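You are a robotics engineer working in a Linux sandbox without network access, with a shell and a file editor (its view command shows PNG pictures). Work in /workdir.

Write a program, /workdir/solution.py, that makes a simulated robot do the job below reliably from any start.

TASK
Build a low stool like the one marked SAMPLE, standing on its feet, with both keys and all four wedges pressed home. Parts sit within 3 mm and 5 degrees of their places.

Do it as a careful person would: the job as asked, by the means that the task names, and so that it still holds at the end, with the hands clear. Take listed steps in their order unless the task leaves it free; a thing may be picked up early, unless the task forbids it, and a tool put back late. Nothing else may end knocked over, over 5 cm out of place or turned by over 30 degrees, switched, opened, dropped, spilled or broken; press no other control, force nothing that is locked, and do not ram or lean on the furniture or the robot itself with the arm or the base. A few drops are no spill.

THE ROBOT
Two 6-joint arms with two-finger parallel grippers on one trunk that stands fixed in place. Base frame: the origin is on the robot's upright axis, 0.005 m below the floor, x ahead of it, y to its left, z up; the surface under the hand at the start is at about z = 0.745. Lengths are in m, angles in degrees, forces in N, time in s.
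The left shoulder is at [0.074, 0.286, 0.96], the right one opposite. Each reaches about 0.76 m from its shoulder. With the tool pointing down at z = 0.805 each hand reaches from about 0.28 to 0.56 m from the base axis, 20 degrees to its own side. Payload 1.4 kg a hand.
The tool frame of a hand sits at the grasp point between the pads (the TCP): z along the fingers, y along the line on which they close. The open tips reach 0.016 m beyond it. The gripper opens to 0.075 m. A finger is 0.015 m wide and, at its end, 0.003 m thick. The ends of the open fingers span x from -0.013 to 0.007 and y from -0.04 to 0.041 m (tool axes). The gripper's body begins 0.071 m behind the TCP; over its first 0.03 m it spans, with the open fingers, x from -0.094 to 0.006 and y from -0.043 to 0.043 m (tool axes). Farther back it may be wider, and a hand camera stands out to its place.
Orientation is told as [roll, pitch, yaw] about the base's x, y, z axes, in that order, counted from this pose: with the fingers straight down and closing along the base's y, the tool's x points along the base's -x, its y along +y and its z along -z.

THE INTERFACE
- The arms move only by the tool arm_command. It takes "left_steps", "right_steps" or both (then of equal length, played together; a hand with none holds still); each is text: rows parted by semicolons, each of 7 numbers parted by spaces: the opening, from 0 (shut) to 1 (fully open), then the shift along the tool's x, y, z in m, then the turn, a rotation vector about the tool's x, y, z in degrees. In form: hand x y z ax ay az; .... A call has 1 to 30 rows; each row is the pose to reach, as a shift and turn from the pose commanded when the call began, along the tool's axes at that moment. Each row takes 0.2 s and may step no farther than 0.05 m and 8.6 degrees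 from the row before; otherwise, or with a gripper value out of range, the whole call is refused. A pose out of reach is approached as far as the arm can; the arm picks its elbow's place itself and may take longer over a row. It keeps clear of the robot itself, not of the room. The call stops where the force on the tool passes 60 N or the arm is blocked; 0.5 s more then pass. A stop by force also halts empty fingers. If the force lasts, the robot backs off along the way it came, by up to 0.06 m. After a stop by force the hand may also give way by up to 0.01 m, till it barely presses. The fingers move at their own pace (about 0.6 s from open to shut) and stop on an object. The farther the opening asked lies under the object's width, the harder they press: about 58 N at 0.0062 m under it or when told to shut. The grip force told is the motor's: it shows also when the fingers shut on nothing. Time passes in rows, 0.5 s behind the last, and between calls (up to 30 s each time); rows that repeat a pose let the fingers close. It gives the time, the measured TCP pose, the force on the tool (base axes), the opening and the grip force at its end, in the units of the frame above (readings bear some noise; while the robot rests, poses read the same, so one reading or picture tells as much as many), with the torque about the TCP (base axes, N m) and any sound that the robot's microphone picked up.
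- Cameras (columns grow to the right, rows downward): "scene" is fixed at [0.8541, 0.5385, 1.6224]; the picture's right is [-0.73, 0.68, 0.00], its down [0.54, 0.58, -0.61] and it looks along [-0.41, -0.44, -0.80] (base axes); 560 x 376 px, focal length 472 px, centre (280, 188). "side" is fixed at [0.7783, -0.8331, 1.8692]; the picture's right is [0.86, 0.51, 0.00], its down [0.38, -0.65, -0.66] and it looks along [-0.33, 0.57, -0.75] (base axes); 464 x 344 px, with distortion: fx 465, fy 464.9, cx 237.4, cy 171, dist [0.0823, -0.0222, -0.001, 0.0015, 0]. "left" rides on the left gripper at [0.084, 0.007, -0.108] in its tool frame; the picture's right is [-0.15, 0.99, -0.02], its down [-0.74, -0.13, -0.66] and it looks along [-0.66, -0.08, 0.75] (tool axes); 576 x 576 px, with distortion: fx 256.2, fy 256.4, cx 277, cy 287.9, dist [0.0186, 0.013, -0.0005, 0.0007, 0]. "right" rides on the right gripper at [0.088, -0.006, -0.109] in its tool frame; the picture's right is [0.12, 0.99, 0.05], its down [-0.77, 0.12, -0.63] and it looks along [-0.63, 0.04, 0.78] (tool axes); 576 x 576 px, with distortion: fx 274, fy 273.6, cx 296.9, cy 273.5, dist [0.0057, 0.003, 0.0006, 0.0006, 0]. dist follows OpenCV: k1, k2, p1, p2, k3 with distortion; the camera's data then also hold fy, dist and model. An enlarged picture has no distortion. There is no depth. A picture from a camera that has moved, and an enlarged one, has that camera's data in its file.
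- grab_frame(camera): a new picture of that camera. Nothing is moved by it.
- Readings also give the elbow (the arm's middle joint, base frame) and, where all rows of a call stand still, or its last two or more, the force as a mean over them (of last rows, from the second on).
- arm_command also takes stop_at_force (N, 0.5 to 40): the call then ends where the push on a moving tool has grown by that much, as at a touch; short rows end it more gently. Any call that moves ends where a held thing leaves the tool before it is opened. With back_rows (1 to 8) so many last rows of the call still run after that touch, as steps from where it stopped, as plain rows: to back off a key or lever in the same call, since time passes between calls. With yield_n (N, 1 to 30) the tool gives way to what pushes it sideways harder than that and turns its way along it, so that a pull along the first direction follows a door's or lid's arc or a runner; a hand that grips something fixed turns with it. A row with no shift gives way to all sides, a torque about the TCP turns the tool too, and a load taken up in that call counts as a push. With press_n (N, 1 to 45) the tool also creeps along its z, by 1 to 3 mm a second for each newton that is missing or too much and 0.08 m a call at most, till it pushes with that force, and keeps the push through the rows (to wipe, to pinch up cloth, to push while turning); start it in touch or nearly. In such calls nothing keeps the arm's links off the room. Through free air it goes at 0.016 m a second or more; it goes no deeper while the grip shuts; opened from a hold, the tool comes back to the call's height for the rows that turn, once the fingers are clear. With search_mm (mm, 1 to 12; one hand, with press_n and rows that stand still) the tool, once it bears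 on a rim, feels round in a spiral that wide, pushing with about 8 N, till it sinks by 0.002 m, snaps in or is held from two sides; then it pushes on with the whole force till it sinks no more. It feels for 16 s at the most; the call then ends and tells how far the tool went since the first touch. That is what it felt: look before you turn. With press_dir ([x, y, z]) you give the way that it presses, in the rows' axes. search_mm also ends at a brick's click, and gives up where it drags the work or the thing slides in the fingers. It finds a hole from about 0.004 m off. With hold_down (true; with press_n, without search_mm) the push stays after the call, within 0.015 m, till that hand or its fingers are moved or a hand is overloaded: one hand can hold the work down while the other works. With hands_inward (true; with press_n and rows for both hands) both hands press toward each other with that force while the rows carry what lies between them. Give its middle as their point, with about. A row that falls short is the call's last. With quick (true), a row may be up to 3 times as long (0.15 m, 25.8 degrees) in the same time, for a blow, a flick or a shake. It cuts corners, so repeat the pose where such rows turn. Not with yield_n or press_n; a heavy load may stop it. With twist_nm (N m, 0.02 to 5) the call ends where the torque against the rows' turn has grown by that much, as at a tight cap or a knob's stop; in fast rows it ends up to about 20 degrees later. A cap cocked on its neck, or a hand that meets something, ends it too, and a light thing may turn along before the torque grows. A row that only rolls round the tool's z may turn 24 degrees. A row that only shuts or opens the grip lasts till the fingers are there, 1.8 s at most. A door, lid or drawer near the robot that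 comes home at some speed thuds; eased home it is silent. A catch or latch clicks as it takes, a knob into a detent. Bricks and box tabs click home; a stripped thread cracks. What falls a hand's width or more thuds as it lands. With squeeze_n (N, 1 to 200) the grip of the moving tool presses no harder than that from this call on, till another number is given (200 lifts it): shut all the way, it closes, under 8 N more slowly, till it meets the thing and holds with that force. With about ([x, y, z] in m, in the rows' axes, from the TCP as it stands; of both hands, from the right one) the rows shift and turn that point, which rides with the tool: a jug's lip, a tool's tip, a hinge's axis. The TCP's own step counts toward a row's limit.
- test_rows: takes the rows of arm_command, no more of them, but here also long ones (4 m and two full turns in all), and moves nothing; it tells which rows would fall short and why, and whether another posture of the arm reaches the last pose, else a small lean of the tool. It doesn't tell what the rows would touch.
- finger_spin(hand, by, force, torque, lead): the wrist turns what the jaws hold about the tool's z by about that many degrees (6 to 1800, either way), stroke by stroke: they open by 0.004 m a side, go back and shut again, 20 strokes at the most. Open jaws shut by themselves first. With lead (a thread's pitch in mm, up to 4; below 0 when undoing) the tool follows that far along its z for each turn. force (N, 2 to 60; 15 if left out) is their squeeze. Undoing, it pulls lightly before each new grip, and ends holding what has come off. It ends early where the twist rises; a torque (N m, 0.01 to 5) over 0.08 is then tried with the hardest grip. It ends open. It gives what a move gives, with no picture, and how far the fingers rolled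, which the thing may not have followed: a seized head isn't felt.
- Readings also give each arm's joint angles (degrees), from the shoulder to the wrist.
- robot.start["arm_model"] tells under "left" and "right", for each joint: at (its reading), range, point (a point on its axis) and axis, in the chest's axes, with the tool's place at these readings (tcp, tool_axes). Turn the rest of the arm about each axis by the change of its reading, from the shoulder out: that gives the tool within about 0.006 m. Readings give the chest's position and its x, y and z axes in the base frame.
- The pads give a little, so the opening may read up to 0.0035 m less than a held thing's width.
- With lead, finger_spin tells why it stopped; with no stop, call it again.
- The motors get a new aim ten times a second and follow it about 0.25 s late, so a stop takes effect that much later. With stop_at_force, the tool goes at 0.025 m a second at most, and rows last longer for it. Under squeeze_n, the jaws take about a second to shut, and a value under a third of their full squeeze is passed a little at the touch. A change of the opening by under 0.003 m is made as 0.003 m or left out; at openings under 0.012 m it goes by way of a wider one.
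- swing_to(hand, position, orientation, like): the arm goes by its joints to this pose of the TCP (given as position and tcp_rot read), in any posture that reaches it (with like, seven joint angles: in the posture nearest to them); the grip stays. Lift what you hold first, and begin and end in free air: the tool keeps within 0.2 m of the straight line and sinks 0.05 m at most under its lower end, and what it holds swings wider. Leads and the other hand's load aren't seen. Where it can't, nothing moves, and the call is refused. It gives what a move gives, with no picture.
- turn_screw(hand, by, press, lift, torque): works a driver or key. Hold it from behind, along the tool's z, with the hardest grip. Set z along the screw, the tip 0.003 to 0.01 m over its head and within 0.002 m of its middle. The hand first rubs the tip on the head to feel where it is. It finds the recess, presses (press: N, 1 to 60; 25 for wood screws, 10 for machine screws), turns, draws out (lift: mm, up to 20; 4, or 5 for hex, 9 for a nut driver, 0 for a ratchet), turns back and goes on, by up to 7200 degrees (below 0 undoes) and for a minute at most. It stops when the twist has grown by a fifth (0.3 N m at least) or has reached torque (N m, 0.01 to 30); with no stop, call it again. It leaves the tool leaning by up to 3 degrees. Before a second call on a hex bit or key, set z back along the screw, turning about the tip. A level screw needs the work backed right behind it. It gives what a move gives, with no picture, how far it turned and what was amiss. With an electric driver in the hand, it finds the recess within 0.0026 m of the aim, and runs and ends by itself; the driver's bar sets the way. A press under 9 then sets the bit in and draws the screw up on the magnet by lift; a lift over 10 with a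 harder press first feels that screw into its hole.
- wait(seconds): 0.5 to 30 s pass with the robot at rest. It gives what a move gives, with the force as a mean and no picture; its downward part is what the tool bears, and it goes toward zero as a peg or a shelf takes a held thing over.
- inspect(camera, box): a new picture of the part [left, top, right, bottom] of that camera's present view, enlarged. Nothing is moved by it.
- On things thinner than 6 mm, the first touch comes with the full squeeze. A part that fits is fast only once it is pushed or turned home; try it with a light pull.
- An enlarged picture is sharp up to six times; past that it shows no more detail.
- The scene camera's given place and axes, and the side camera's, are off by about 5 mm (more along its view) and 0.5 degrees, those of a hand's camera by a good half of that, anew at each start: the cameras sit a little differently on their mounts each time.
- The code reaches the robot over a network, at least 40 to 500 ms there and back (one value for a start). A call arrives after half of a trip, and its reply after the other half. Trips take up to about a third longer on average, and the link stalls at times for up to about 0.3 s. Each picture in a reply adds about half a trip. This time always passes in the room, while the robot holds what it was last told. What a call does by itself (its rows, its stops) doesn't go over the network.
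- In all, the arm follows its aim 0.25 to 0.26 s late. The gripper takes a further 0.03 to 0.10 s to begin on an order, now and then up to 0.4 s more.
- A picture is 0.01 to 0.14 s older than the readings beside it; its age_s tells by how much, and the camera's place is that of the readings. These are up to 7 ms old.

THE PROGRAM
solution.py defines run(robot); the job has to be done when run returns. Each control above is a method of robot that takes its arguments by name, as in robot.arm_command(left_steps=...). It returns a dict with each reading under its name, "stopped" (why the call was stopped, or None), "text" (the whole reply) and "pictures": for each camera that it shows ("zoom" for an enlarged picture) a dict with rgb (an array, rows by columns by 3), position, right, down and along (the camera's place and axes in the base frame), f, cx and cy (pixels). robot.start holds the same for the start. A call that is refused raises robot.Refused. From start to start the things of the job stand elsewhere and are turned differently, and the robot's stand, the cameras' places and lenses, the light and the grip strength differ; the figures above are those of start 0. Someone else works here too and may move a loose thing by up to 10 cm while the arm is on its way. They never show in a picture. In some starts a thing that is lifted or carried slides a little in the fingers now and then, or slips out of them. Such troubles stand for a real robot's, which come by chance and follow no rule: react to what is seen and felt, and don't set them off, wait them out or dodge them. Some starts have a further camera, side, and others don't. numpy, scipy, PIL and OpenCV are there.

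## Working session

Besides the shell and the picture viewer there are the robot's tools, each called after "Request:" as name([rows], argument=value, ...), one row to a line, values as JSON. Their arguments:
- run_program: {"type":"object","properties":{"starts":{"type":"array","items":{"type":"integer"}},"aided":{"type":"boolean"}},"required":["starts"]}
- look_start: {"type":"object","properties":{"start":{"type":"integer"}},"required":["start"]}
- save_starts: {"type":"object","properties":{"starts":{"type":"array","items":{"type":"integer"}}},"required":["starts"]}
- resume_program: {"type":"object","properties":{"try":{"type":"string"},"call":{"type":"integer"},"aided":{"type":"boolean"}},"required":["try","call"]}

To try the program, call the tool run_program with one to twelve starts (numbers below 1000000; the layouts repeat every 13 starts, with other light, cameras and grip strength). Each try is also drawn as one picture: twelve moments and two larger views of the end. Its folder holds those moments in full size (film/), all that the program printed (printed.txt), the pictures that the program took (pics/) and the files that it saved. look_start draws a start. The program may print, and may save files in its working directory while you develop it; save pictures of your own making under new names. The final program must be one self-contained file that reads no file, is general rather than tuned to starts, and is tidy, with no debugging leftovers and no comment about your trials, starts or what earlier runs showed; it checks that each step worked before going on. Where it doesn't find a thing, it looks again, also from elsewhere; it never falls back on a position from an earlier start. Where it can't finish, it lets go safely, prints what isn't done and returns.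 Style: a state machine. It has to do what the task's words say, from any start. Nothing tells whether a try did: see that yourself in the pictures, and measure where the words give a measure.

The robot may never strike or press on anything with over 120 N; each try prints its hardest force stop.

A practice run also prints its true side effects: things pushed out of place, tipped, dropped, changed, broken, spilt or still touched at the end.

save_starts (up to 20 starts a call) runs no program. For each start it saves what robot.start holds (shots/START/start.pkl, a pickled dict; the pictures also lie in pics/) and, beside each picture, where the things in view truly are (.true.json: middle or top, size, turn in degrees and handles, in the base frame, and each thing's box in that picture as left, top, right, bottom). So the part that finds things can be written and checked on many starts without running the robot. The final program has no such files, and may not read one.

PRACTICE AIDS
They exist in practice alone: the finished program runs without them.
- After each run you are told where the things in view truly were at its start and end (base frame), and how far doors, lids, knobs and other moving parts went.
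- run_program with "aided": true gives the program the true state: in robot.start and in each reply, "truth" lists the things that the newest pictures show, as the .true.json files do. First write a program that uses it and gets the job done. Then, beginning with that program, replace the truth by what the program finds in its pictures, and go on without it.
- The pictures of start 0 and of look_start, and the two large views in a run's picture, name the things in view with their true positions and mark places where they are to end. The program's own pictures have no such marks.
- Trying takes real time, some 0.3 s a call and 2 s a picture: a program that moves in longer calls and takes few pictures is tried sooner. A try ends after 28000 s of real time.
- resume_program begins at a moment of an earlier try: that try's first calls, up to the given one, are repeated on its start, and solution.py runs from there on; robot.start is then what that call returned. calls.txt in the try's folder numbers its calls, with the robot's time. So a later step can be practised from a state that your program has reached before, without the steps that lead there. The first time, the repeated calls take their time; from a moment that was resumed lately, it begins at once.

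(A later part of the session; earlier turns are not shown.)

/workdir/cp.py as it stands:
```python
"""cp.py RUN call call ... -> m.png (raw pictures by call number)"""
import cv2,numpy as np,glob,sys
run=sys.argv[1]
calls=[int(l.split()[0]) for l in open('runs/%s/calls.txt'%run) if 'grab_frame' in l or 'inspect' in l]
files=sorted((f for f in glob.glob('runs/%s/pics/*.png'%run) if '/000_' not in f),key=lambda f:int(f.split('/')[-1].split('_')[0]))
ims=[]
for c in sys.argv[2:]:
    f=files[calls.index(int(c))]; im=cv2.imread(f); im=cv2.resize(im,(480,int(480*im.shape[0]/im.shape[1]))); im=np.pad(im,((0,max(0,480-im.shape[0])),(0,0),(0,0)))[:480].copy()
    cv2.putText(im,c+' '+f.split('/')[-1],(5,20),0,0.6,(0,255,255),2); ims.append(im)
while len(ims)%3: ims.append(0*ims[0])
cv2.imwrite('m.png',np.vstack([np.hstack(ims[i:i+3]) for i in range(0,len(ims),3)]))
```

View /workdir/m.png

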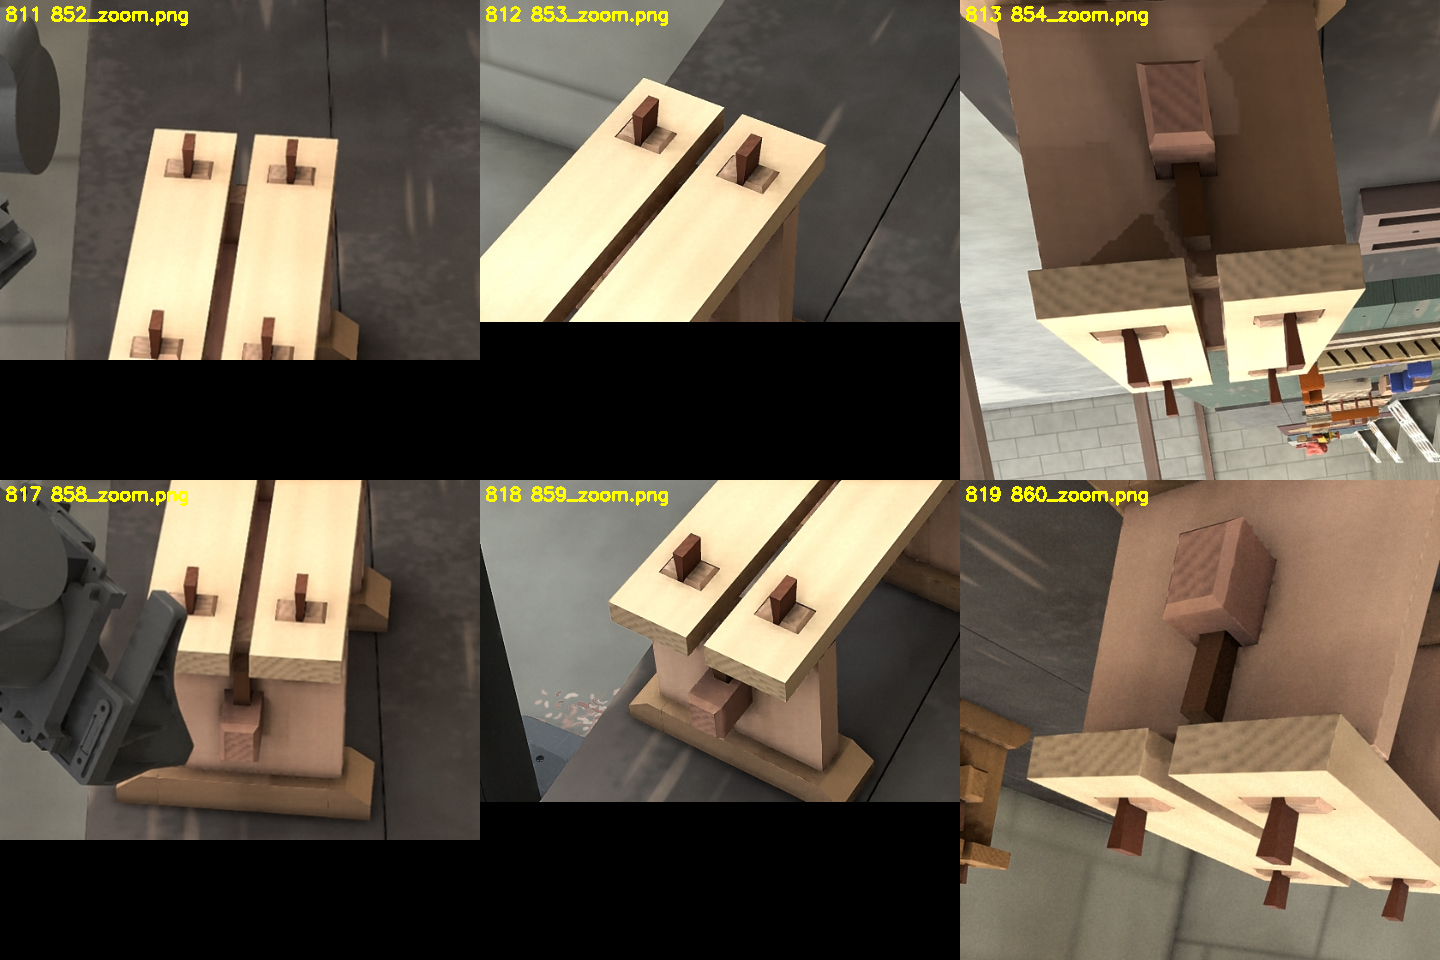

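```bash
cd /workdir && cat src/f_rig.py
```

```text
# ----------------------------------------------------------------------------
# The robot as a whole: looking, and moving without touching what it shouldn't
# ----------------------------------------------------------------------------


TOUCH = 10.0  # an upward force beyond what the joints' friction makes up
MOST_LEAD = 15.0  # degrees by which a command may lead a joint before the wrist gives out


class Setback(Exception):
    """A step didn't go as planned, perhaps because a thing has moved; the job takes stock and tries again."""

    def __init__(self, text, thing=None):
        super().__init__(text)
        self.thing = thing


class NoWay(Setback):
    """An arm can't get to a pose without touching something, and hasn't moved."""


def straight(arm, A, B, step):
    """Joint angles along the straight way from one tool pose to another, or None if it leaves the reach."""
    count = int(max(distance(A, B), angle_between(A, B) * 0.004) / step) + 1
    poses = np.array([blend(A, B, t) for t in np.arange(1, count + 1) / count])
    return inverse(arm.hand, poses) if arm.leeway(poses).min() > -3 else None


def between(start, goal, step=0.015):
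    """Evenly spaced joint angles from start to goal."""
    span = np.abs(goal - start) @ np.radians([0.55, 0.5, 0.4, 0.3, 0.25, 0.15])
    return np.linspace(start, goal, int(span / step) + 2)[1:]


def displaced(arm, q, shift):
    """Joint angles that shift the tool, leaning it outward if its reach calls for that."""
    frames = joint_frames(arm.hand, q)
    axis = np.cross(unit((frames[-1, :3, 3] - frames[0, :3, 3]) * (1, 1, 0)), Z)
    for tilt in (0, 15, 30, 45):
        moved = pose(frames[-1, :3, 3] + shift, rot(axis, tilt) @ frames[-1, :3, :3])
        if arm.leeway(moved) > 2:
            return inverse(arm.hand, moved)
    return q


class Rig:
    def __init__(self, robot):
        self.robot = robot
        self.scene = Scene(0.96, 0.03)
        self.bench = self.scene.add(Node("bench", None, pose((0, 0, 0.74))), (0.001, 0.001, 10), 0.001)
        self.arms = {hand: Arm(robot, self.scene, hand) for hand in HANDS}
        self.cameras = {hand: arm.camera for hand, arm in self.arms.items()}
        for name, data in robot.start["pictures"].items():
            if name not in HANDS:
                self.cameras[name] = self.scene.add(Node(name, None, camera_pose(data)), (5, 5, 8), 0.5)
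        self.fixed_cameras = [name for name in self.cameras if name not in HANDS]
        self.trunk = Solid(trunk_shape(), 1.0, np.eye(4))
        self.random = np.random.default_rng(1)
        self.heard = ""

    def free_arms(self):
        return [arm for arm in self.arms.values() if arm.load is None]

    # -- looking -------------------------------------------------------------

    def picture(self, name, point=None, span=0.1):
        """A view from a camera; with a point, enlarged to show a span around it."""
        if point is None:
            data = self.robot.grab_frame(camera=name)["pictures"][name]
        else:
            lens = self.robot.start["pictures"][name]
            size = np.array(lens["rgb"].shape[1::-1])
            x, y, depth = apply(inv(self.cameras[name].world()), point)
            depth = max(depth, 0.03)
            half = size / 2 * np.clip(span * lens["f"] / depth / size.min(), 1 / 6, 0.95)
            pixel = lens["cx"] + lens["f"] * x / depth, lens["cy"] + lens["f"] * y / depth
            middle = np.clip(pixel, half, size - half)
            corners = [int(v) for v in (*(middle - half), *(middle + half))]
            data = self.robot.inspect(camera=name, box=corners)["pictures"]["zoom"]
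        if name in self.arms:
            self.arms[name].sense_picture(data)
        return View(data, self.cameras[name])

    def sees(self, name, point, span):
        """Whether a camera has a view of what lies round a point, with no arm in the way."""
        view = View(self.robot.start["pictures"][name], self.cameras[name])
        around = point + span / 5 * np.vstack([np.eye(3), -np.eye(3)])
        local = apply(inv(view.camera.world()), around)
        pixels = view.project(local)
        unhidden = self.scene.cast(view, pixels)[0] > local[:, 2] - span / 2
        return np.sum(view.inside(pixels, 5) & (local[:, 2] > 0.03) & unhidden) >= 2

    def vantages(self, point, span, count):
        """Free hands with poses above all things, from which they see round a point in directions far apart."""
        things, around = self.things(), point + span / 5 * np.vstack([np.eye(3), -np.eye(3)[:2], np.zeros(3)])
        options, chosen = [], []

        def share_seen(eye, solids):
            depths = [shape.cast(apply(inv(T), eye) / size, (around - eye) @ T[:3, :3] / size)[0]
                      for shape, size, T in solids]
            return np.mean(np.min(depths, axis=0) > 0.95)

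        def merit(option):
            return option[0] + min([np.linalg.norm(option[3] - other[3]) for other in chosen] + [0.8])

        for arm in self.free_arms():
            draws = self.random.uniform((-0.3, -0.3, -180, -20), (0.3, 0.3, 180, 70), (1500, 4))
            tools = np.array([tool_pose((*point[:2] + (x, y), self.floor() + 0.22), *turn) for x, y, *turn in draws])
            for T in tools[arm.leeway(tools) > 8]:
                camera, q = T @ arm.camera.T, inverse(arm.hand, T)
                sight = point - camera[:3, 3]
                if unit(sight) @ camera[:3, 2] > 0.8 and self.room(arm, [q], FULL_OPENING, things)[0] > 0.015:
                    own = [body._replace(T=body.T[0]) for body, _ in arm.hand_bodies(T[None], FULL_OPENING)]
                    worth = share_seen(camera[:3, 3], things + own) - np.linalg.norm(sight)
                    options.append((worth, arm, T, unit(sight)))
        while options and len(chosen) < count:
            chosen.append(max(options, key=merit))
        return [(arm, T) for _, arm, T, _ in chosen]

    def fit(self, views, suspects=(), loosen=None):
        """Fit the scene to some views; a suspect is taken to have moved only if that clearly suits them better."""
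        scene = self.scene
        before, prior = scene.snapshot(), scene.cov.copy()
        held = {arm.load: arm.load.T for arm in self.arms.values() if arm.load in suspects}

        def shoved(node):
            scene.restore(before)
            scene.cov = prior.copy()
            loosen(node)

        def slid_down(node):
            scene.reset(node, node.parent, held[node], (1, 0.4, 1), (0.3, 1.2, 0.3), node.parent.T)
            scene.loosen(node, (0, 0, 4), 0, WORLD)
            return scene.seek(views, node)

        def swivelled(node):
            loosen(node)
            return scene.seek(views, node)

        report = scene.fit(views)
        for node, suppose in [*itertools.product(suspects, [shoved]), *itertools.product(held, [slid_down, swivelled])]:
            share, weight = report.get(node, (1, 0))
            if share < 0.93:
                after, cov = scene.snapshot(), scene.cov.copy()
                step = suppose(node)
                wider = scene.cov.copy()
                other = scene.fit(views, step)
                if DEBUG: DEBUG.moved(self,node,report,other,after,suppose.__name__)
                if other.get(node, (0, 0))[0] > share + 0.04 + 1.5 / weight:
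                    report, prior = other, wider
                else:
                    scene.restore(after)
                    scene.cov = cov
        for arm in self.arms.values():
            arm.locate(arm.q)
        return report

    # -- room ----------------------------------------------------------------

    def floor(self):
        return self.bench.T[2, 3]

    def things(self, without=()):
        """The solids of all things that no hand carries, but for some."""
        away = set(without) | {arm.tool for arm in self.arms.values()}
        return [self.scene.solid(node) for node in self.scene.nodes
                if node.shape is not None and node.stuff != "robot" and away.isdisjoint(node.chain())]

    def carried(self, arm):
        """The solids that ride with a hand, in its tool's axes."""
        return [self.scene.solid(node, inv(arm.tool.T) @ node.world()) for node in self.scene.nodes
                if node.tracked and arm.tool in node.chain()]

    def partner(self, arm):
        """The solids of the other arm and of what it carries."""
        other = self.arms["left" if arm.hand == "right" else "right"]
        loads = [Solid(shape, size, other.tool.T @ T) for shape, size, T in self.carried(other)]
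        return other.solids(other.joints(), other.width) + loads

    def busy(self):
        """The solids of an arm that holds something while the other is free."""
        return self.partner(*self.free_arms()) if len(self.free_arms()) == 1 else []

    def room(self, arm, path, opening, obstacles, carried=(), limit=0.02):
        """The gap between an arm and the obstacles, the bench and the trunk at each of some joint angles."""
        result = np.full(len(path), limit)
        for body, extra in arm.bodies(path, opening, carried):
            others = obstacles if body.shape is arm.links[0].shape else obstacles + [self.trunk]
            gaps = np.minimum(clearances(body, others, limit + extra), heights(body) - self.floor())
            result = np.minimum(result, gaps - extra)
        return result

    def route(self, arm, goal):
        """Joint angles that lead an arm freely to a goal, or None."""
        hand, start = arm.hand, arm.joints()
        obstacles, carried = self.things() + self.partner(arm), self.carried(arm)
        opening = arm.gripped if arm.load else max(arm.width, arm.grip * FULL_OPENING)
        ends = [forward(hand, q) for q in (start, goal)]
        at_ends = self.room(arm, [start, goal], opening, obstacles, carried, 0.03)
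        if at_ends[1] < -0.003:
            return None

        def needed(T, margin):
            """Near its ends, a route needs no more room than there is at them."""
            return min(margin, *(gap - 0.002 + 0.15 * distance(T, end) for gap, end in zip(at_ends, ends))) - 1e-6

        def is_free(a, b, margin):
            path = between(a, b)
            for part in (path[2::5], path):
                need = [needed(forward(hand, q), margin) for q in part]
                if len(part) and np.any(self.room(arm, part, opening, obstacles, carried, margin) < need):
                    return False
            return True

        for margin in (0.025, 0.012):
            for level in min(T[2, 3] for T in ends) + np.array([0, 0.04, 0.08, 0.12, 0.17, 0.22, 0.28]):
                stops = [displaced(arm, q, (level - T[2, 3]) * Z)
                         for q, T in zip((start, goal), ends) if level > T[2, 3]]
                legs = sorted(itertools.pairwise([start, *stops, goal]), key=lambda leg: -np.abs(leg[1] - leg[0]).sum())
                if all(is_free(a, b, margin) for a, b in legs):
                    return stops + [goal]
            shifts = self.random.normal((0, 0, 0.07), (0.06, 0.06, 0.05), (24, 3))
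            exits = [[far for far in (displaced(arm, q, shift) for shift in shifts) if is_free(q, far, margin)] or [q]
                     for q in (start, goal)]
            for attempt in range(50):
                first, last = (self.random.choice(options) for options in exits)
                detour = self.random.normal((0, -20, 5, 0, 0, 0), (15, 15, 20, 20, 10, 30))
                middle = (first + last) / 2 + (attempt > 20) * detour
                if leeway(middle) > 8 and is_free(first, middle, margin) and is_free(middle, last, margin):
                    return [first, middle, last, goal]
        return None

    # -- moving --------------------------------------------------------------

    def sense(self, reply):
        self.heard += str(reply.get("heard", ""))
        for arm in self.arms.values():
            arm.sense(reply)

    def play(self, plans, hold=0):
        """Send each arm's rows, then hold the last ones; a stop on the way is a setback."""
        count = max(map(len, plans.values())) + hold
        for first in range(0, count, 30):
            span = range(first, min(first + 30, count))
            parts = {arm: [rows[min(i, len(rows) - 1)] for i in span] for arm, rows in plans.items()}
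            reply = self.robot.arm_command(**{arm.hand + "_steps": arm.text(rows) for arm, rows in parts.items()})
            self.sense(reply)
            for arm, rows in parts.items():
                arm.aim, arm.lean = (arm.q, 0 * arm.lean) if reply["stopped"] else rows[-1]
            if reply["stopped"]:
                raise Setback(reply["stopped"])

    def travel(self, arm, T):
        """Take a tool through free air to a pose."""
        goal, arm.way_out = inverse(arm.hand, T), None
        stops = self.route(arm, goal) if arm.leeway(T) > -1 else None
        if stops is None:
            raise NoWay("no free way for the %s arm" % arm.hand)
        self.play({arm: arm.rows([q for stop in stops for q in (stop, stop)])}, 2)
        arm.trim(0.8)

    def line(self, arm, poses, step, leads=()):
        """Rows that take a tool straight through some poses."""
        legs = [straight(arm, A, B, step) for A, B in zip([arm.tool.T, *poses], poses)]
        if any(leg is None for leg in legs):
            raise Setback("a pose is beyond the %s arm's reach" % arm.hand)
        leads = itertools.pairwise([arm.lead, *(leads or np.zeros((len(legs), 6)))])
        leads = [np.linspace(*pair, len(leg) + 1)[1:] for pair, leg in zip(leads, legs)]
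        return arm.rows(np.vstack(legs), np.vstack(leads))

    def glide(self, arm, *poses, step=0.012, leads=()):
        self.play({arm: self.line(arm, poses, step, leads)}, 2)

    def glide_both(self, goals, step):
        """Move both tools straight to their poses, each with a lead, arriving together."""
        plans = {arm: self.line(arm, [T], step, [lead]) for arm, (T, lead) in goals.items()}
        count = max(map(len, plans.values()))
        self.play({arm: [rows[i * len(rows) // count] for i in range(count)] for arm, rows in plans.items()}, 2)

    def settle(self, arm, T, tolerance, points=None, tries=4):
        """In free air, repeat a move till the tool, or what it brings to some points, is within a tolerance."""
        points = np.atleast_2d(T[:3, 3] if points is None else points)
        for attempt in range(tries):
            if arm.force[2] > TOUCH:
                raise Setback("the %s hand bears on something" % arm.hand)
            arm.trim(1 / (attempt + 1.6))
            miss = np.linalg.norm(apply(arm.tool.T @ inv(T), points) - points, axis=1).max()
            if miss < tolerance and angle_between(arm.tool.T, T) < 0.8:
                return
            self.glide(arm, T)

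    def sink(self, arm, point, level, limit, way=-Z):
        """Bear down in steps, to a height of the tool or up to a force; return the height asked for and the force."""
        start, idle = arm.tool.T, arm.force[2]
        asked, force, rise = start[2, 3], 0.0, 0.0
        for _ in range(40):
            left = arm.tool.T[2, 3] + force / FLEX - level
            if force > limit or left < 0.0005:
                break
            asked -= np.clip(0.3 * left, 0.001, 0.004)
            T, lead = arm.bearing(lifted(start, asked - start[2, 3]), (force + 0.7 * max(rise, 0)) * way, point)
            self.glide(arm, T, step=0.002, leads=[lead])
            rise = max(arm.force[2] - idle, 0.0) - force
            force += rise
            if DEBUG: print('      sink left %.1f force %s'%(1000*(arm.tool.T[2, 3]+force/FLEX-level),arm.force),'side',(arm.tool.T-start)[:2,3]*1000)
        return asked, force

    def press(self, arm, point, forces=(15, 25, 33, 40, 46, 52)):
        """Push straight down with one force after the other till something has snapped home; tell whether it has."""
        start = arm.tool.T
        for force in forces:
            lead = arm.yielding(-force * Z, point)
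            if "snap" in self.heard or arm.force[2] > max(forces) or np.abs(lead).max() > MOST_LEAD:
                break
            self.glide(arm, lifted(start, arm.tool.T[2, 3] - start[2, 3]), step=0.002, leads=[lead])
            if DEBUG: print('      press %d force %s'%(force,arm.force),'moved',(arm.tool.T-start)[:3,3]*1000,'lead',lead)
        return "snap" in self.heard

    def relax(self, *arms):
        """Take the load off some tools without moving them."""
        for rebound in (0.35, 0.0):
            aims = {arm: np.linspace(arm.aim, arm.q + rebound * (arm.q - arm.aim), 5)[1:] for arm in arms}
            self.play({arm: [(aim, 0 * arm.lean) for aim in aims[arm]] for arm in arms}, 2)
        for arm in arms:
            arm.lead = np.zeros(6)

    def set_grip(self, arm, opening, hold=3):
        arm.grip = min(1.0, opening / FULL_OPENING)
        self.play({arm: [(arm.aim, arm.lean)]}, hold)
```

```bash
cd /workdir && awk '{printf "%s", ($4=="arm_command"?"a":($4=="grab_frame"?"G":($4=="inspect"?"i":"?"))); if ($1%100==0) printf " %d\n",$1}' runs/084_start79/calls.txt; echo; cat kf.py; ls -d runs/059* runs/047* runs/043*
```

```text
aaGGGGaGaGaGaGaGaaGaGaGaGaGaGGGGaGaGaaaGaGaaaaaGGGaaGaGaaaGaGaaaaGGGaaGaGaaaGaGaaaaGGGaGaGaaaGGGaGaG 100
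iiiaaaaGaaaGGGaaGaGaaaGiiiGGaGaGaaaGGGaaGGiiiaGGiiiaaGGaGGaaaaGGiiGGaaaaGiiiaGiiiGGaGaGaaaGGGaaGaGii 200
iaaaGaaaGGGaGaGaaaGGiiiaGGaaaGGaaaaGGiiGGaaGaGaaaGiiiGGaaGiiiiaGiiiiaaaaaaGiiiiaGiiiiaaaaaaGiiiiaaaa 300
aaaaaaaGiiiiGGaGaaaaaaaaaaaaaaaaaaaaaaaaaaaaaaaGiiiiaaaaGiiiiaGGaaGaGaaaaGaGaaaaaGGaaaaGGiiGGaaGaGaa 400
aGiiGGaGiiiiaGiiiiaaaaGiiiiaaaaaaaaaaGiiiiGGaaGaaaaaaaaaaaaaaaaaaGiiiGiiiaaaaGiiiaaaaGiiiaaaaGiiiaaa 500
aGiiiaaaaGiiiaaaaGiiiaaaaGiiiaaaaGiiiaGGaaGaGaaaGGGaGaGiiiaaGaaaaaGiiiGGaGaGaaaGGGaGaGiiaaaaaGaaaaaG 600
iiGGaaGaGaaaGiiiGGaGiiiaGiiiaaaaGiiaaaaaaaaaaGiiiGGaGaGaaaGiiiGGaGiiiGiiiGiiiaGiiiaaaaaaGiiaaaaaaaaa 700
aaaaaaaaGiiiGGaGaGaaaGiiiGGaGiiiaGiiiaaaaGiiaaaaaaaaaaaaaaGiiiGGaGaGaaaGiiiGGaGiiiaGiiiaaaaGiiaaaaaa 800
aaaaaaaaGiiiGGaaGiiiaaGiiia
import sys,re
for d in sys.argv[1:]:
    print('==',d); on=False; out=''
    for l in open('runs/%s/log.txt'%d):
        if 'PLAN key' in l or (on and 'PLAN end' in l): on=True; out+='\n '+' '.join(l.split()[1:3])+' '+l[l.index('close'):l.index(' to ')]+': '
        if on and 'PLAN board' in l or "key doesn't go home" in l: break
        m=re.search(r'sink left (\S+) force \[(.*?)\]',l)
        if on and m: out+='%s/%.0f '%(m[1],float(m[2].split()[2]))
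        m=re.match(r'   pin \[(.*?)\] \[(.*?)\]',l)
        if on and m: out+=' <x%s z%s l%s>\n      '%(m[1].split()[0],m[1].split()[2],m[2].split()[1])
        if on and '>>' in l: out+=l.strip()[:60]
    print(re.sub(r'\n\s*\n','\n',out))
runs/043_start13
runs/043_start14
runs/043_start15
runs/043_start16
runs/043_start17
runs/043_start18
runs/043_start19
runs/043_start20
runs/043_start21
runs/043_start23
runs/043_start24
runs/043_start25
runs/047_start26
runs/047_start27
runs/047_start28
runs/047_start29
runs/047_start30
runs/047_start31
runs/047_start32
runs/047_start33
runs/047_start35
runs/047_start36
runs/047_start37
runs/047_start38
runs/059_start40
runs/059_start44
runs/059_start51
runs/059_start52
runs/059_start53
runs/059_start54
runs/059_start55
runs/059_start56
runs/059_start57
runs/059_start58
```

```bash
cd /workdir && python3 kf.py 059_start40 059_start44 059_start51 059_start52 059_start53 059_start54 059_start55 059_start57 059_start58 | tr '\n' ' ' | sed 's/ \+/ /g; s/==/\n==/g; s/ key /\n key /g'; python3 cp.py 084_start79 350 351 352 359 360 361
```

```text
== 059_start40
 key right close y tilt 16: 1.0/0 1.2/3 0.9/2 0.8/4 1.3/9 0.7/7 0.5/8 <x-1.3 z27.4 l1.8>
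 key right close x tilt 16: 21.9/1 21.7/7 20.6/6 18.8/11 14.5/12 11.5/12 8.5/13 6.4/14 5.2/14 4.6/13 4.0/14 0.9/14 -0.5/13 <x-1.4 z4.4 l1.6> 5.7/13 <x-0.9 z1.8 l1.> 6.4/11 <x-0.8 z1.8 l0.9> 5.9/11 <x-0.7 z1.1 l0.9> 5.9/13 <x-0.6 z0.9 l0.7> 5.9/13 <x-0.5 z0.8 l0.6> 5.9/13 <x-0.5 z0.7 l0.6> 5.9/11 <x-0.5 z0.7 l0.6> 6.4/12 <x-0.5 z0.7 l0.6> 5.5/14 <x-0.2 z-0.6 l0.3>
 key right close y tilt 0: 1.5/6 0.2/-2 <x1.8 z25.9 l-0.3>
 key right close y tilt 0: 21.1/2 20.4/8 18.6/9 14.2/10 10.3/9 6.8/10 5.0/10 4.5/10 3.0/8 1.1/10 -0.0/6 <x1.6 z5.2 l-1.9> 4.2/11 <x1.9 z4.4 l-2.3> 3.7/11 <x1.5 z2.9 l-2.> 3.1/10 <x1.4 z1.6 l-1.8> 3.0/10 <x1.2 z1.2 l-1.6> 3.4/11 <x1.2 z0.9 l-1.5> 3.4/11 <x1.1 z0.4 l-1.4> 
== 059_start44
 key right close y tilt 8: 9.9/1 9.4/2 9.9/7 9.8/11 8.9/10 8.6/15 7.9/17 7.1/19 <x-0. z25.9 l-0.>
 key left close x tilt 8: 21.8/5 21.3/6 21.6/13 20.7/14 20.6/21 19.1/24 17.2/27 14.4/29 12.0/35 10.8/32 11.1/40 <x-1.6 z21.1 l2.8> end right close x tilt 8: <x-1.6 z21.1 l3.4>
 key right close y tilt 8: 16.2/2 15.9/5 16.0/13 16.0/15 15.5/19 14.3/23 13.6/28 9.0/27 5.7/24 4.0/28 3.7/24 3.7/26 2.9/26 3.1/28 0.1/27 <x-1.5 z11. l2.2> 14.9/27 <x-1.2 z2.8 l1.5> 15.2/26 <x-0.9 z2.6 l1.2> 16.0/28 <x-0.9 z2.5 l1.1> 15.6/27 <x-0.8 z2.2 l1.> 16.0/28 <x-0.7 z1.9 l0.9> 15.8/27 <x-0.8 z1.7 l1.> 15.3/28 <x-0.7 z1.5 l1.> 15.7/28 <x-0.6 z1.2 l0.8> 15.9/27 <x-0.4 z-0.1 l0.6> end left close x tilt 8: end right close x tilt 8:
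 key right close y tilt 0: 3.5/4 2.6/2 3.5/7 2.6/3 3.6/10 2.9/6 3.2/14 1.7/7 3.0/18 1.5/9 2.0/19 0.6/12 0.9/22 <x1.2 z24.7 l-1.4>
 key right close x tilt 16: 19.9/2 20.4/11 20.3/14 18.3/21 16.0/22 12.1/25 9.8/25 5.9/26 4.6/26 4.3/26 2.0/27 1.4/27 1.2/27 0.4/27 <x1.4 z7.9 l-1.8> 9.9/25 <x1.3 z6.1 l-1.7> 8.8/25 <x0.5 z0.6 l-0.7> 8.2/25 <x0.3 z-0.5 l-0.5> 
== 059_start51
 key right close y tilt 32: 8.3/0 8.4/8 7.2/2 5.5/5 5.0/3 5.8/9 5.5/11 4.9/8 4.6/11 3.8/8 3.7/14 3.0/11 2.8/14 1.9/9 -3.6/14 <x-1.4 z17.9 l0.8>
 key left close x tilt 16: 13.9/2 13.6/10 12.0/4 11.9/17 10.8/17 4.7/11 4.7/14 4.9/15 -1.2/14 <x-0.6 z3.4 l0.6> 6.2/15 <x-0.6 z2.6 l0.8> 6.8/10 <x-0.5 z2.6 l0.7> 6.7/12 <x-0.5 z2.6 l0.7> 6.8/15 <x-0.5 z2.1 l0.7> 7.3/13 <x-0.5 z2.1 l0.6> 7.1/16 <x-0.4 z1.3 l0.5> 7.6/14 <x-0.5 z1.2 l0.7> 6.8/16 <x-0.4 z0.7 l0.6> 7.0/15 <x-0.4 z0.7 l0.6> 7.0/13 <x-0.4 z0.5 l0.6> 7.2/15 <x-0.4 z0.4 l0.6>
 key right close y tilt 8: 3.0/1 3.3/-2 2.9/3 1.6/-2 2.9/6 2.0/3 1.3/6 0.7/4 0.2/8 <x1.8 z23.9 l-0.4>
 key right close x tilt 8: 18.5/1 15.7/7 14.2/6 11.1/8 7.6/8 4.0/8 2.9/5 1.0/6 -0.0/1 <x1.2 z5.6 l-1.2> 1.4/8 <x0.8 z4.2 l-0.8> 1.3/7 <x0.6 z3.5 l-0.7> 1.7/5 <x0.5 z3.5 l-0.6> 1.9/8 <x0.5 z2.5 l-0.5> end right close x tilt 8: <x0.3 z2.6 l-0.3>
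 key right close y tilt 0: 3.2/1 1.8/1 1.5/0 0.9/0 0.5/1 <x0.4 z2.6 l-0.2> 1.2/2 <x0.4 z2.6 l-0.2> 1.7/4 <x0.3 z2.5 l-0.3> 1.8/5 <x0.3 z2.4 l-0.2> 1.9/7 <x0.2 z2. l-0.3> 2.3/6 <x0.2 z1.9 l-0.3> 3.0/9 <x0.2 z1.4 l-0.3> 3.2/8 <x0.1 z1.1 l-0.1> 3.3/9 <x0. z1.1 l-0.1> 3.5/7 <x-0. z1.1 l-0.1> 3.2/8 <x-0.1 z0.4 l-0.1> 2.9/8 <x-0.1 z0.4 l-0.1> 3.2/7 <x-0.1 z0.5 l-0.2> 3.5/7 <x-0.1 z0.5 l-0.1> 3.4/9 <x-0.2 z0.1 l-0.1> 
== 059_start52
 key right close y tilt 16: 10.2/10 8.8/7 7.2/9 5.7/11 2.3/8 2.1/10 0.9/9 0.1/9 <x-1.9 z17.2 l1.2>
 key left close x tilt 8: 12.8/4 12.9/9 11.2/10 4.8/8 4.4/8 3.2/11 1.9/8 1.8/10 0.4/10 <x-1.1 z5.4 l1.4> 2.3/10 <x-1. z4.2 l1.2> 3.0/10 <x-0.9 z4.3 l1.2> 3.9/10 <x-0.9 z4.2 l1.2> 3.6/11 <x-0.6 z1.6 l0.8> 2.6/12 <x-0.5 z1. l0.6> 2.0/12 <x-0.4 z0.2 l0.5>
 key right close y tilt 0: 1.1/1 0.1/-2 <x0.4 z27.6 l-0.9>
 key right close x tilt 16: 23.2/2 22.5/4 19.3/6 14.6/6 10.4/6 5.7/5 4.9/3 5.4/7 2.3/7 1.0/5 0.9/6 -0.3/6 <x0.7 z4.4 l-0.8> 1.2/7 <x0.6 z2.8 l-0.7> 0.8/7 <x0.4 z1.8 l-0.5> 1.0/5 <x0.4 z1.7 l-0.4> 0.8/5 <x0.4 z1.1 l-0.4> 0.6/6 <x0.3 z0.7 l-0.4> -0.1/6 <x0.1 z-0.4 l-0.1> 
== 059_start53
 key right close y tilt 16: 11.1/5 9.3/0 5.0/6 3.5/1 3.9/5 3.2/4 0.1/4 <x-1.2 z11.5 l0.8>
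 key right close x tilt 16: 7.0/2 6.0/0 5.9/4 4.8/2 4.1/6 3.7/4 2.2/7 0.8/4 -0.2/5 <x-0.9 z4. l1.2> 1.4/4 <x-0.7 z3.1 l0.9> 1.7/3 <x-0.7 z3. l1.> 1.1/6 <x-0.6 z2. l0.7> 1.5/5 <x-0.5 z1.5 l0.6> 1.5/4 <x-0.5 z1.5 l0.7> 0.3/4 <x-0.4 z-0.4 l0.5>
 key right close y tilt 0: 4.1/3 2.9/-0 2.5/5 2.0/1 1.1/5 0.3/2 <x0.8 z20.1 l-0.9>
 key right close y tilt 0: 15.6/2 12.2/5 11.3/4 7.2/5 5.7/5 4.0/5 2.4/5 0.2/3 <x1. z5. l-1.> 1.5/5 <x1.1 z4. l-1.1> 0.8/4 <x1.2 z2.6 l-1.2> 0.4/4 <x1.2 z1.9 l-1.2> 0.9/5 <x1.1 z1.6 l-1.1> 0.7/4 <x1.1 z1.5 l-1.> 1.2/4 <x1.1 z1.5 l-0.8> 1.1/4 <x1.1 z0.7 l-0.8> 0.4/3 <x1.1 z-0.4 l-0.8> 
== 059_start54
 key right close y tilt 46: 4.5/2 4.0/-2 3.2/2 4.1/-0 2.4/0 3.3/7 3.2/3 2.1/4 1.8/4 0.9/4 1.2/6 0.1/-1 <x-1.6 z27.5 l0.>
 key left close x tilt 8: 23.0/2 23.4/9 22.0/8 21.5/14 20.8/24 20.1/28 16.2/28 15.5/28 16.3/40 <x-1.6 z24.7 l3.8> end left close x tilt 8: <x-1.8 z24.9 l4.1>
 key left close x tilt 8: 21.0/5 20.4/6 20.2/11 20.6/20 19.7/22 17.1/27 13.4/27 12.6/29 10.8/37 9.6/34 9.0/36 8.3/41 <x-0.7 z16.8 l0.3> end left close x tilt 8: <x-1.1 z16.4 l2.6>
 key left close x tilt 8: 12.1/2 12.0/11 11.5/12 12.4/21 11.7/21 10.0/28 8.3/28 7.5/28 5.6/34 5.1/31 5.2/34 1.0/35 -0.3/29 <x-1.4 z9.6 l1.8> 13.8/30 <x-1.3 z5.9 l1.8> 14.6/32 <x-1.3 z5.8 l1.7> 14.9/31 <x-1.1 z4.6 l1.5> 14.7/32 <x-1.3 z3.5 l1.7> 14.7/32 <x-1.2 z3.1 l1.6> 15.0/32 <x-0.9 z2.5 l1.3> 14.9/31 <x-0.8 z1.8 l1.1> 14.8/32 <x-1. z1.2 l1.3> 14.9/31 <x-0.8 z0.9 l1.1> 14.7/31 <x-0.7 z0.7 l1.> 14.7/32 <x-0.6 z0.5 l0.9> 14.6/31 <x-0.5 z0.3 l0.8> end left close x tilt 8: end right close x tilt 16:
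 key right close y tilt 8: 7.5/4 6.8/3 7.1/9 6.0/3 6.7/9 6.9/12 6.4/13 6.2/15 4.8/15 4.6/16 4.5/21 3.4/18 3.3/20 2.8/17 3.1/22 3.1/23 <x2.3 z27.1 l-2.>
 key right close y tilt 0: 24.6/1 22.4/4 21.8/7 22.3/14 21.7/15 21.3/18 20.2/24 18.2/26 17.6/27 13.7/30 12.7/30 11.5/32 7.4/36 6.2/33 5.2/36 4.7/35 4.2/38 3.1/39 2.2/38 0.4/36 <x2.9 z13. l-3.5> 27.4/37 <x2.7 z8.4 l-3.2> 27.5/37 <x2.6 z7.2 l-3.> 26.3/37 <x2.2 z4.1 l-2.5> 26.7/35 <x1.9 z3.8 l-2.3> 26.5/37 <x1.7 z3.3 l-2.2> 26.3/36 <x1.4 z1.8 l-2.> 26.3/35 <x1.3 z1.5 l-1.8> 26.3/34 <x1.1 z1.2 l-1.7> 25.8/36 <x1.3 z0.4 l-1.8> 25.7/34 <x1.2 z0.1 l-1.9> 
== 059_start55
 key right close y tilt 24: 1.1/-1 -0.5/1 <x0.4 z16. l0.1>
 key left close x tilt 16: 11.4/2 8.5/3 5.5/2 3.6/1 3.6/2 1.7/2 1.0/1 1.1/1 0.1/2 <x0.3 z4.9 l0.> -0.2/3 <x0.1 z2.3 l0.1> 0.4/2 <x0.2 z2.2 l0.> 0.3/3 <x-0. z1.4 l0.2> 0.2/2 <x-0.1 z1.2 l0.3> 0.1/2 <x-0.2 z1. l0.3> 1.1/2 <x-0.2 z1. l0.4> 0.2/3 <x-0.1 z0.8 l0.3> 0.1/2 <x-0.2 z0.1 l0.3>
 key right close y tilt 0: <x-0.7 z25.6 l-0.5>
 key right close x tilt 16: 21.7/2 17.6/2 14.0/2 10.7/3 6.9/2 4.5/3 2.8/1 2.7/2 2.7/1 -0.3/1 <x0.3 z5.1 l-0.5> -0.3/2 <x0.5 z4. l-0.8> 1.3/2 <x0.6 z4. l-0.8> 0.5/2 <x0.6 z3.2 l-0.8> 1.0/3 <x0.6 z2.9 l-0.8> 1.4/3 <x0.4 z1.8 l-0.5> -0.3/2 <x0.2 z0.5 l-0.3> 0.7/1 <x0.2 z0.4 l-0.3> 0.1/2 <x0.2 z0.4 l-0.3> -0.4/2 <x0. z0.3 l-0.1> 
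== 059_start57
 key right close y tilt 8: 7.1/-1 6.4/-1 5.5/1 4.5/2 3.3/3 1.3/-2 0.9/7 -0.4/1 <x1.2 z20.4 l-2.3>
 key right close y tilt 8: 15.0/3 13.7/1 8.5/4 7.5/3 4.8/3 3.2/3 2.6/3 1.9/2 1.0/-1 0.9/3 0.1/4 <x-0.2 z5.1 l0.1> 1.7/2 <x-0. z3.1 l-0.1> 2.2/2 <x0. z3.1 l-0.1> 1.5/5 <x-0.2 z1.8 l-0.> 2.2/1 <x-0.2 z1.8 l0.> 2.5/3 <x-0.1 z1.1 l-0.1> 2.0/2 <x-0.1 z1.1 l-0.1> 2.0/5 <x-0. z0.4 l-0.2> 1.7/5 <x0.1 z-0.1 l-0.3>
 key right close y tilt 8: 1.3/1 1.1/-0 1.6/5 1.0/3 1.7/9 0.8/4 1.7/12 0.9/8 2.4/20 <x-0.3 z23.6 l-0.2>
 key right close y tilt 0: 19.6/2 15.4/2 12.9/3 8.3/3 6.6/3 2.3/3 2.0/2 1.5/1 1.3/2 0.4/3 <x0.3 z4.1 l-0.4> 0.5/3 <x0.7 z4.1 l-0.9> 1.1/3 <x0.6 z3.4 l-0.9> 0.2/3 <x0.7 z2.2 l-1.1> 0.2/2 <x0.8 z1.7 l-1.> 1.0/1 <x0.9 z2. l-1.4> 1.1/2 <x0.8 z1.3 l-0.9> -0.8/3 <x0.9 z-0.4 l-1.> 
== 059_start58
 key right close y tilt 16: 8.3/4 7.7/7 4.4/7 3.3/5 2.9/6 1.7/6 1.6/5 0.7/6 -0.2/6 <x-0.4 z17.5 l0.1>
 key right close y tilt 8: 12.8/5 11.5/4 6.9/5 6.7/5 6.0/8 3.1/6 2.2/3 2.4/7 1.1/7 0.2/7 <x-0.9 z4.9 l1.2> 3.1/6 <x-0.9 z3.8 l1.1> 2.6/6 <x-0.6 z2.1 l0.8> 2.6/6 <x-0.6 z1.7 l0.7> 2.5/7 <x-0.5 z1.3 l0.6> 2.6/6 <x-0.5 z0.9 l0.6> 2.8/4 <x-0.5 z0.9 l0.6> 1.3/7 <x-0.3 z-1.1 l0.3>
 key right close y tilt 0: 2.0/6 0.9/-1 2.1/9 0.9/4 1.1/10 -0.0/5 <x1. z26.2 l-1.3>
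 key right close x tilt 8: 21.6/2 21.3/10 18.0/10 12.4/8 9.1/9 7.0/10 5.2/10 2.6/9 2.8/10 0.5/10 <x1.1 z4.4 l-1.4> 1.2/11 <x1. z4.1 l-1.3> 2.0/10 <x0.9 z4.1 l-1.2> 3.1/12 <x0.7 z3.3 l-1.> 2.4/10 <x0.6 z2.4 l-0.7> 2.1/10 <x0.5 z1.5 l-0.6> 2.1/10 <x0.4 z1.4 l-0.6> 2.6/10 <x0.4 z1.4 l-0.5> 1.4/11 <x0.2 z-0.2 l-0.3> 
```

View /workdir/m.png

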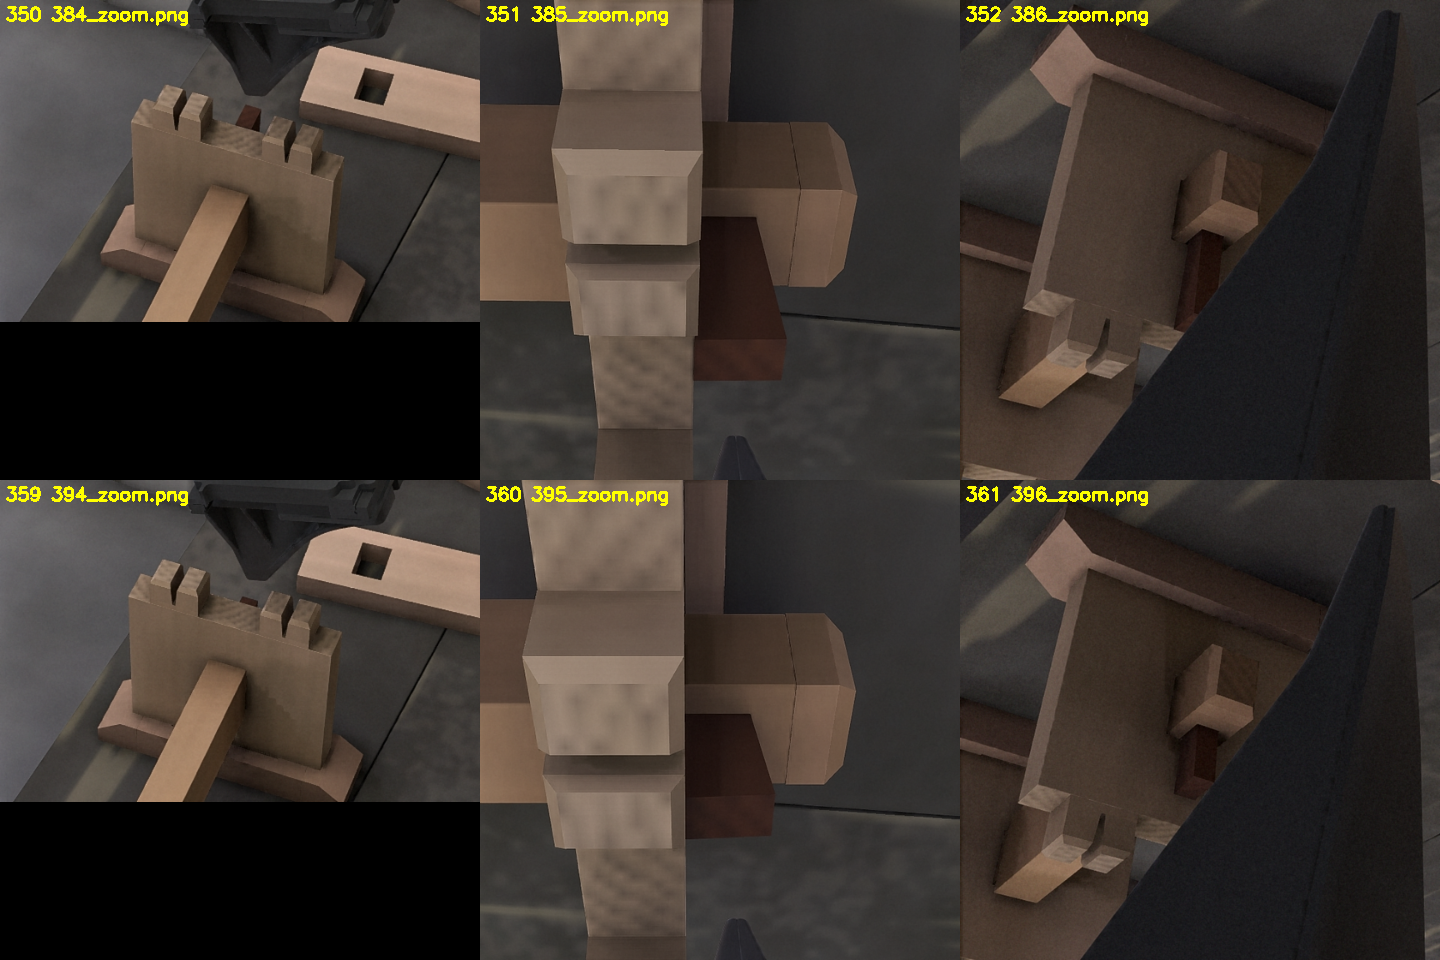

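```bash
cd /workdir && grep -n "def yielding" -A32 src/e_arm.py; grep -n "FLEX" src/e_arm.py | head -3; awk '{printf "%s", ($4=="arm_command"?"a":($4=="grab_frame"?"G":($4=="inspect"?"i":"?"))); if ($1%100==0) printf " %d\n",$1}' runs/084_start81/calls.txt | tail -3; echo; grep -v "arm_command$\|inspect$\|grab_frame$" runs/084_start81/calls.txt
```

```text
215:    def yielding(self, force, point):
216-        """The angles by which the command must lead the joints for a point of the tool to push with a force."""
217-        return np.degrees(self.levers(point).T @ force / STIFFNESS)
218-
219-    def bearing(self, T, force, point):
220-        """The pose and lead with which a point of the tool yields to a force upward only, from a pose."""
221-        lead = self.yielding(force, point)
222-        return lifted(T, -self.levers(point)[2] @ np.radians(lead)), lead
223-
224-    def hand_bodies(self, tools, opening):
225-        """The hand's solids at a stack of tool poses, each with the extra room that it should get."""
226-        for finger, side in zip(self.fingers, (1, -1)):
227-            yield Solid(finger.shape, 1.0, tools @ pose((0, side * opening / 2, 0))), 0.0
228-        yield Solid(self.palm.shape, 1.0, tools), 0.003
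229-
230-    def bodies(self, path, opening, carried=()):
231-        """The same for the whole arm and its load along a path of joint angles."""
232-        frames = np.array([joint_frames(self.hand, q) for q in path])
233-        yield from self.hand_bodies(frames[:, -1], opening)
234-        for shape, size, T in carried:
235-            yield Solid(shape, size, frames[:, -1] @ T), 0.0
236-        for index, link in enumerate(self.links):
237-            yield Solid(link.shape, 1.0, frames[:, index + 1]), 0.008
238-
239-    def solids(self, q, opening):
240-        return [Solid(shape, size, T[0]) for (shape, size, T), _ in self.bodies([q], opening)]
241-
242-    def rows(self, path, leads=()):
243-        """Rows that take the true joints along a path, the command leading them by some angles."""
244-        last, at = self.aim, self.joints()
245-        rows = []
246-        for q, self.lead in itertools.zip_longest(path, leads, fillvalue=np.zeros(6)):
247-            self.lean = np.clip(self.lean + (q - at) / (0.25 * FRICTION), -1, 1)
17:FLEX = 6000.0  # newtons per metre by which the links bend beyond what the motors read
GiiiiGGaaaaaaaGGaGGGGaGiiiaaGiiiiaaGiiiGGaGaGaaaGiiiiGGaGiiiiaGiiiiaaaaaGiiiaaaaaaaaaGiiiiGGaGaGaaaG 800
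iiiGGaGiiiiaGiiiiaaaaGiiiiaaaaaaaaaGiiiiGGaaaaaGGaaaaGGaaaaGGaaaaGGaaaaGGaaaaGGaaaaGGaaaaGGaaaaGGaaa 900
aGGaaaaGGaaaaGGaaaaGGaaaaGGaaaaGGaaaaa
```

```bash
cd /workdir && awk '{printf "%s", ($4=="arm_command"?"a":($4=="grab_frame"?"G":($4=="inspect"?"i":"?"))); if ($1%50==0) printf " %d\n",$1}' runs/084_start81/calls.txt | sed -n 13,16p; python3 cp.py 084_start81 703 705 707 715 723 729
```

```text
aaaaaGiiiGGaGaGaaaGGGaGaGiiiaaGaaaaaGiiiGGaaGaGaaa 650
GiiiGGaGiiiiaGiiiiaaaaaGiiiaaaaaaaaGiiiiGGaGaGaaaa 700
GiiiiGGaaaaaaaGGaGGGGaGiiiaaGiiiiaaGiiiGGaGaGaaaGi 750
iiiGGaGiiiiaGiiiiaaaaaGiiiaaaaaaaaaGiiiiGGaGaGaaaG 800
```

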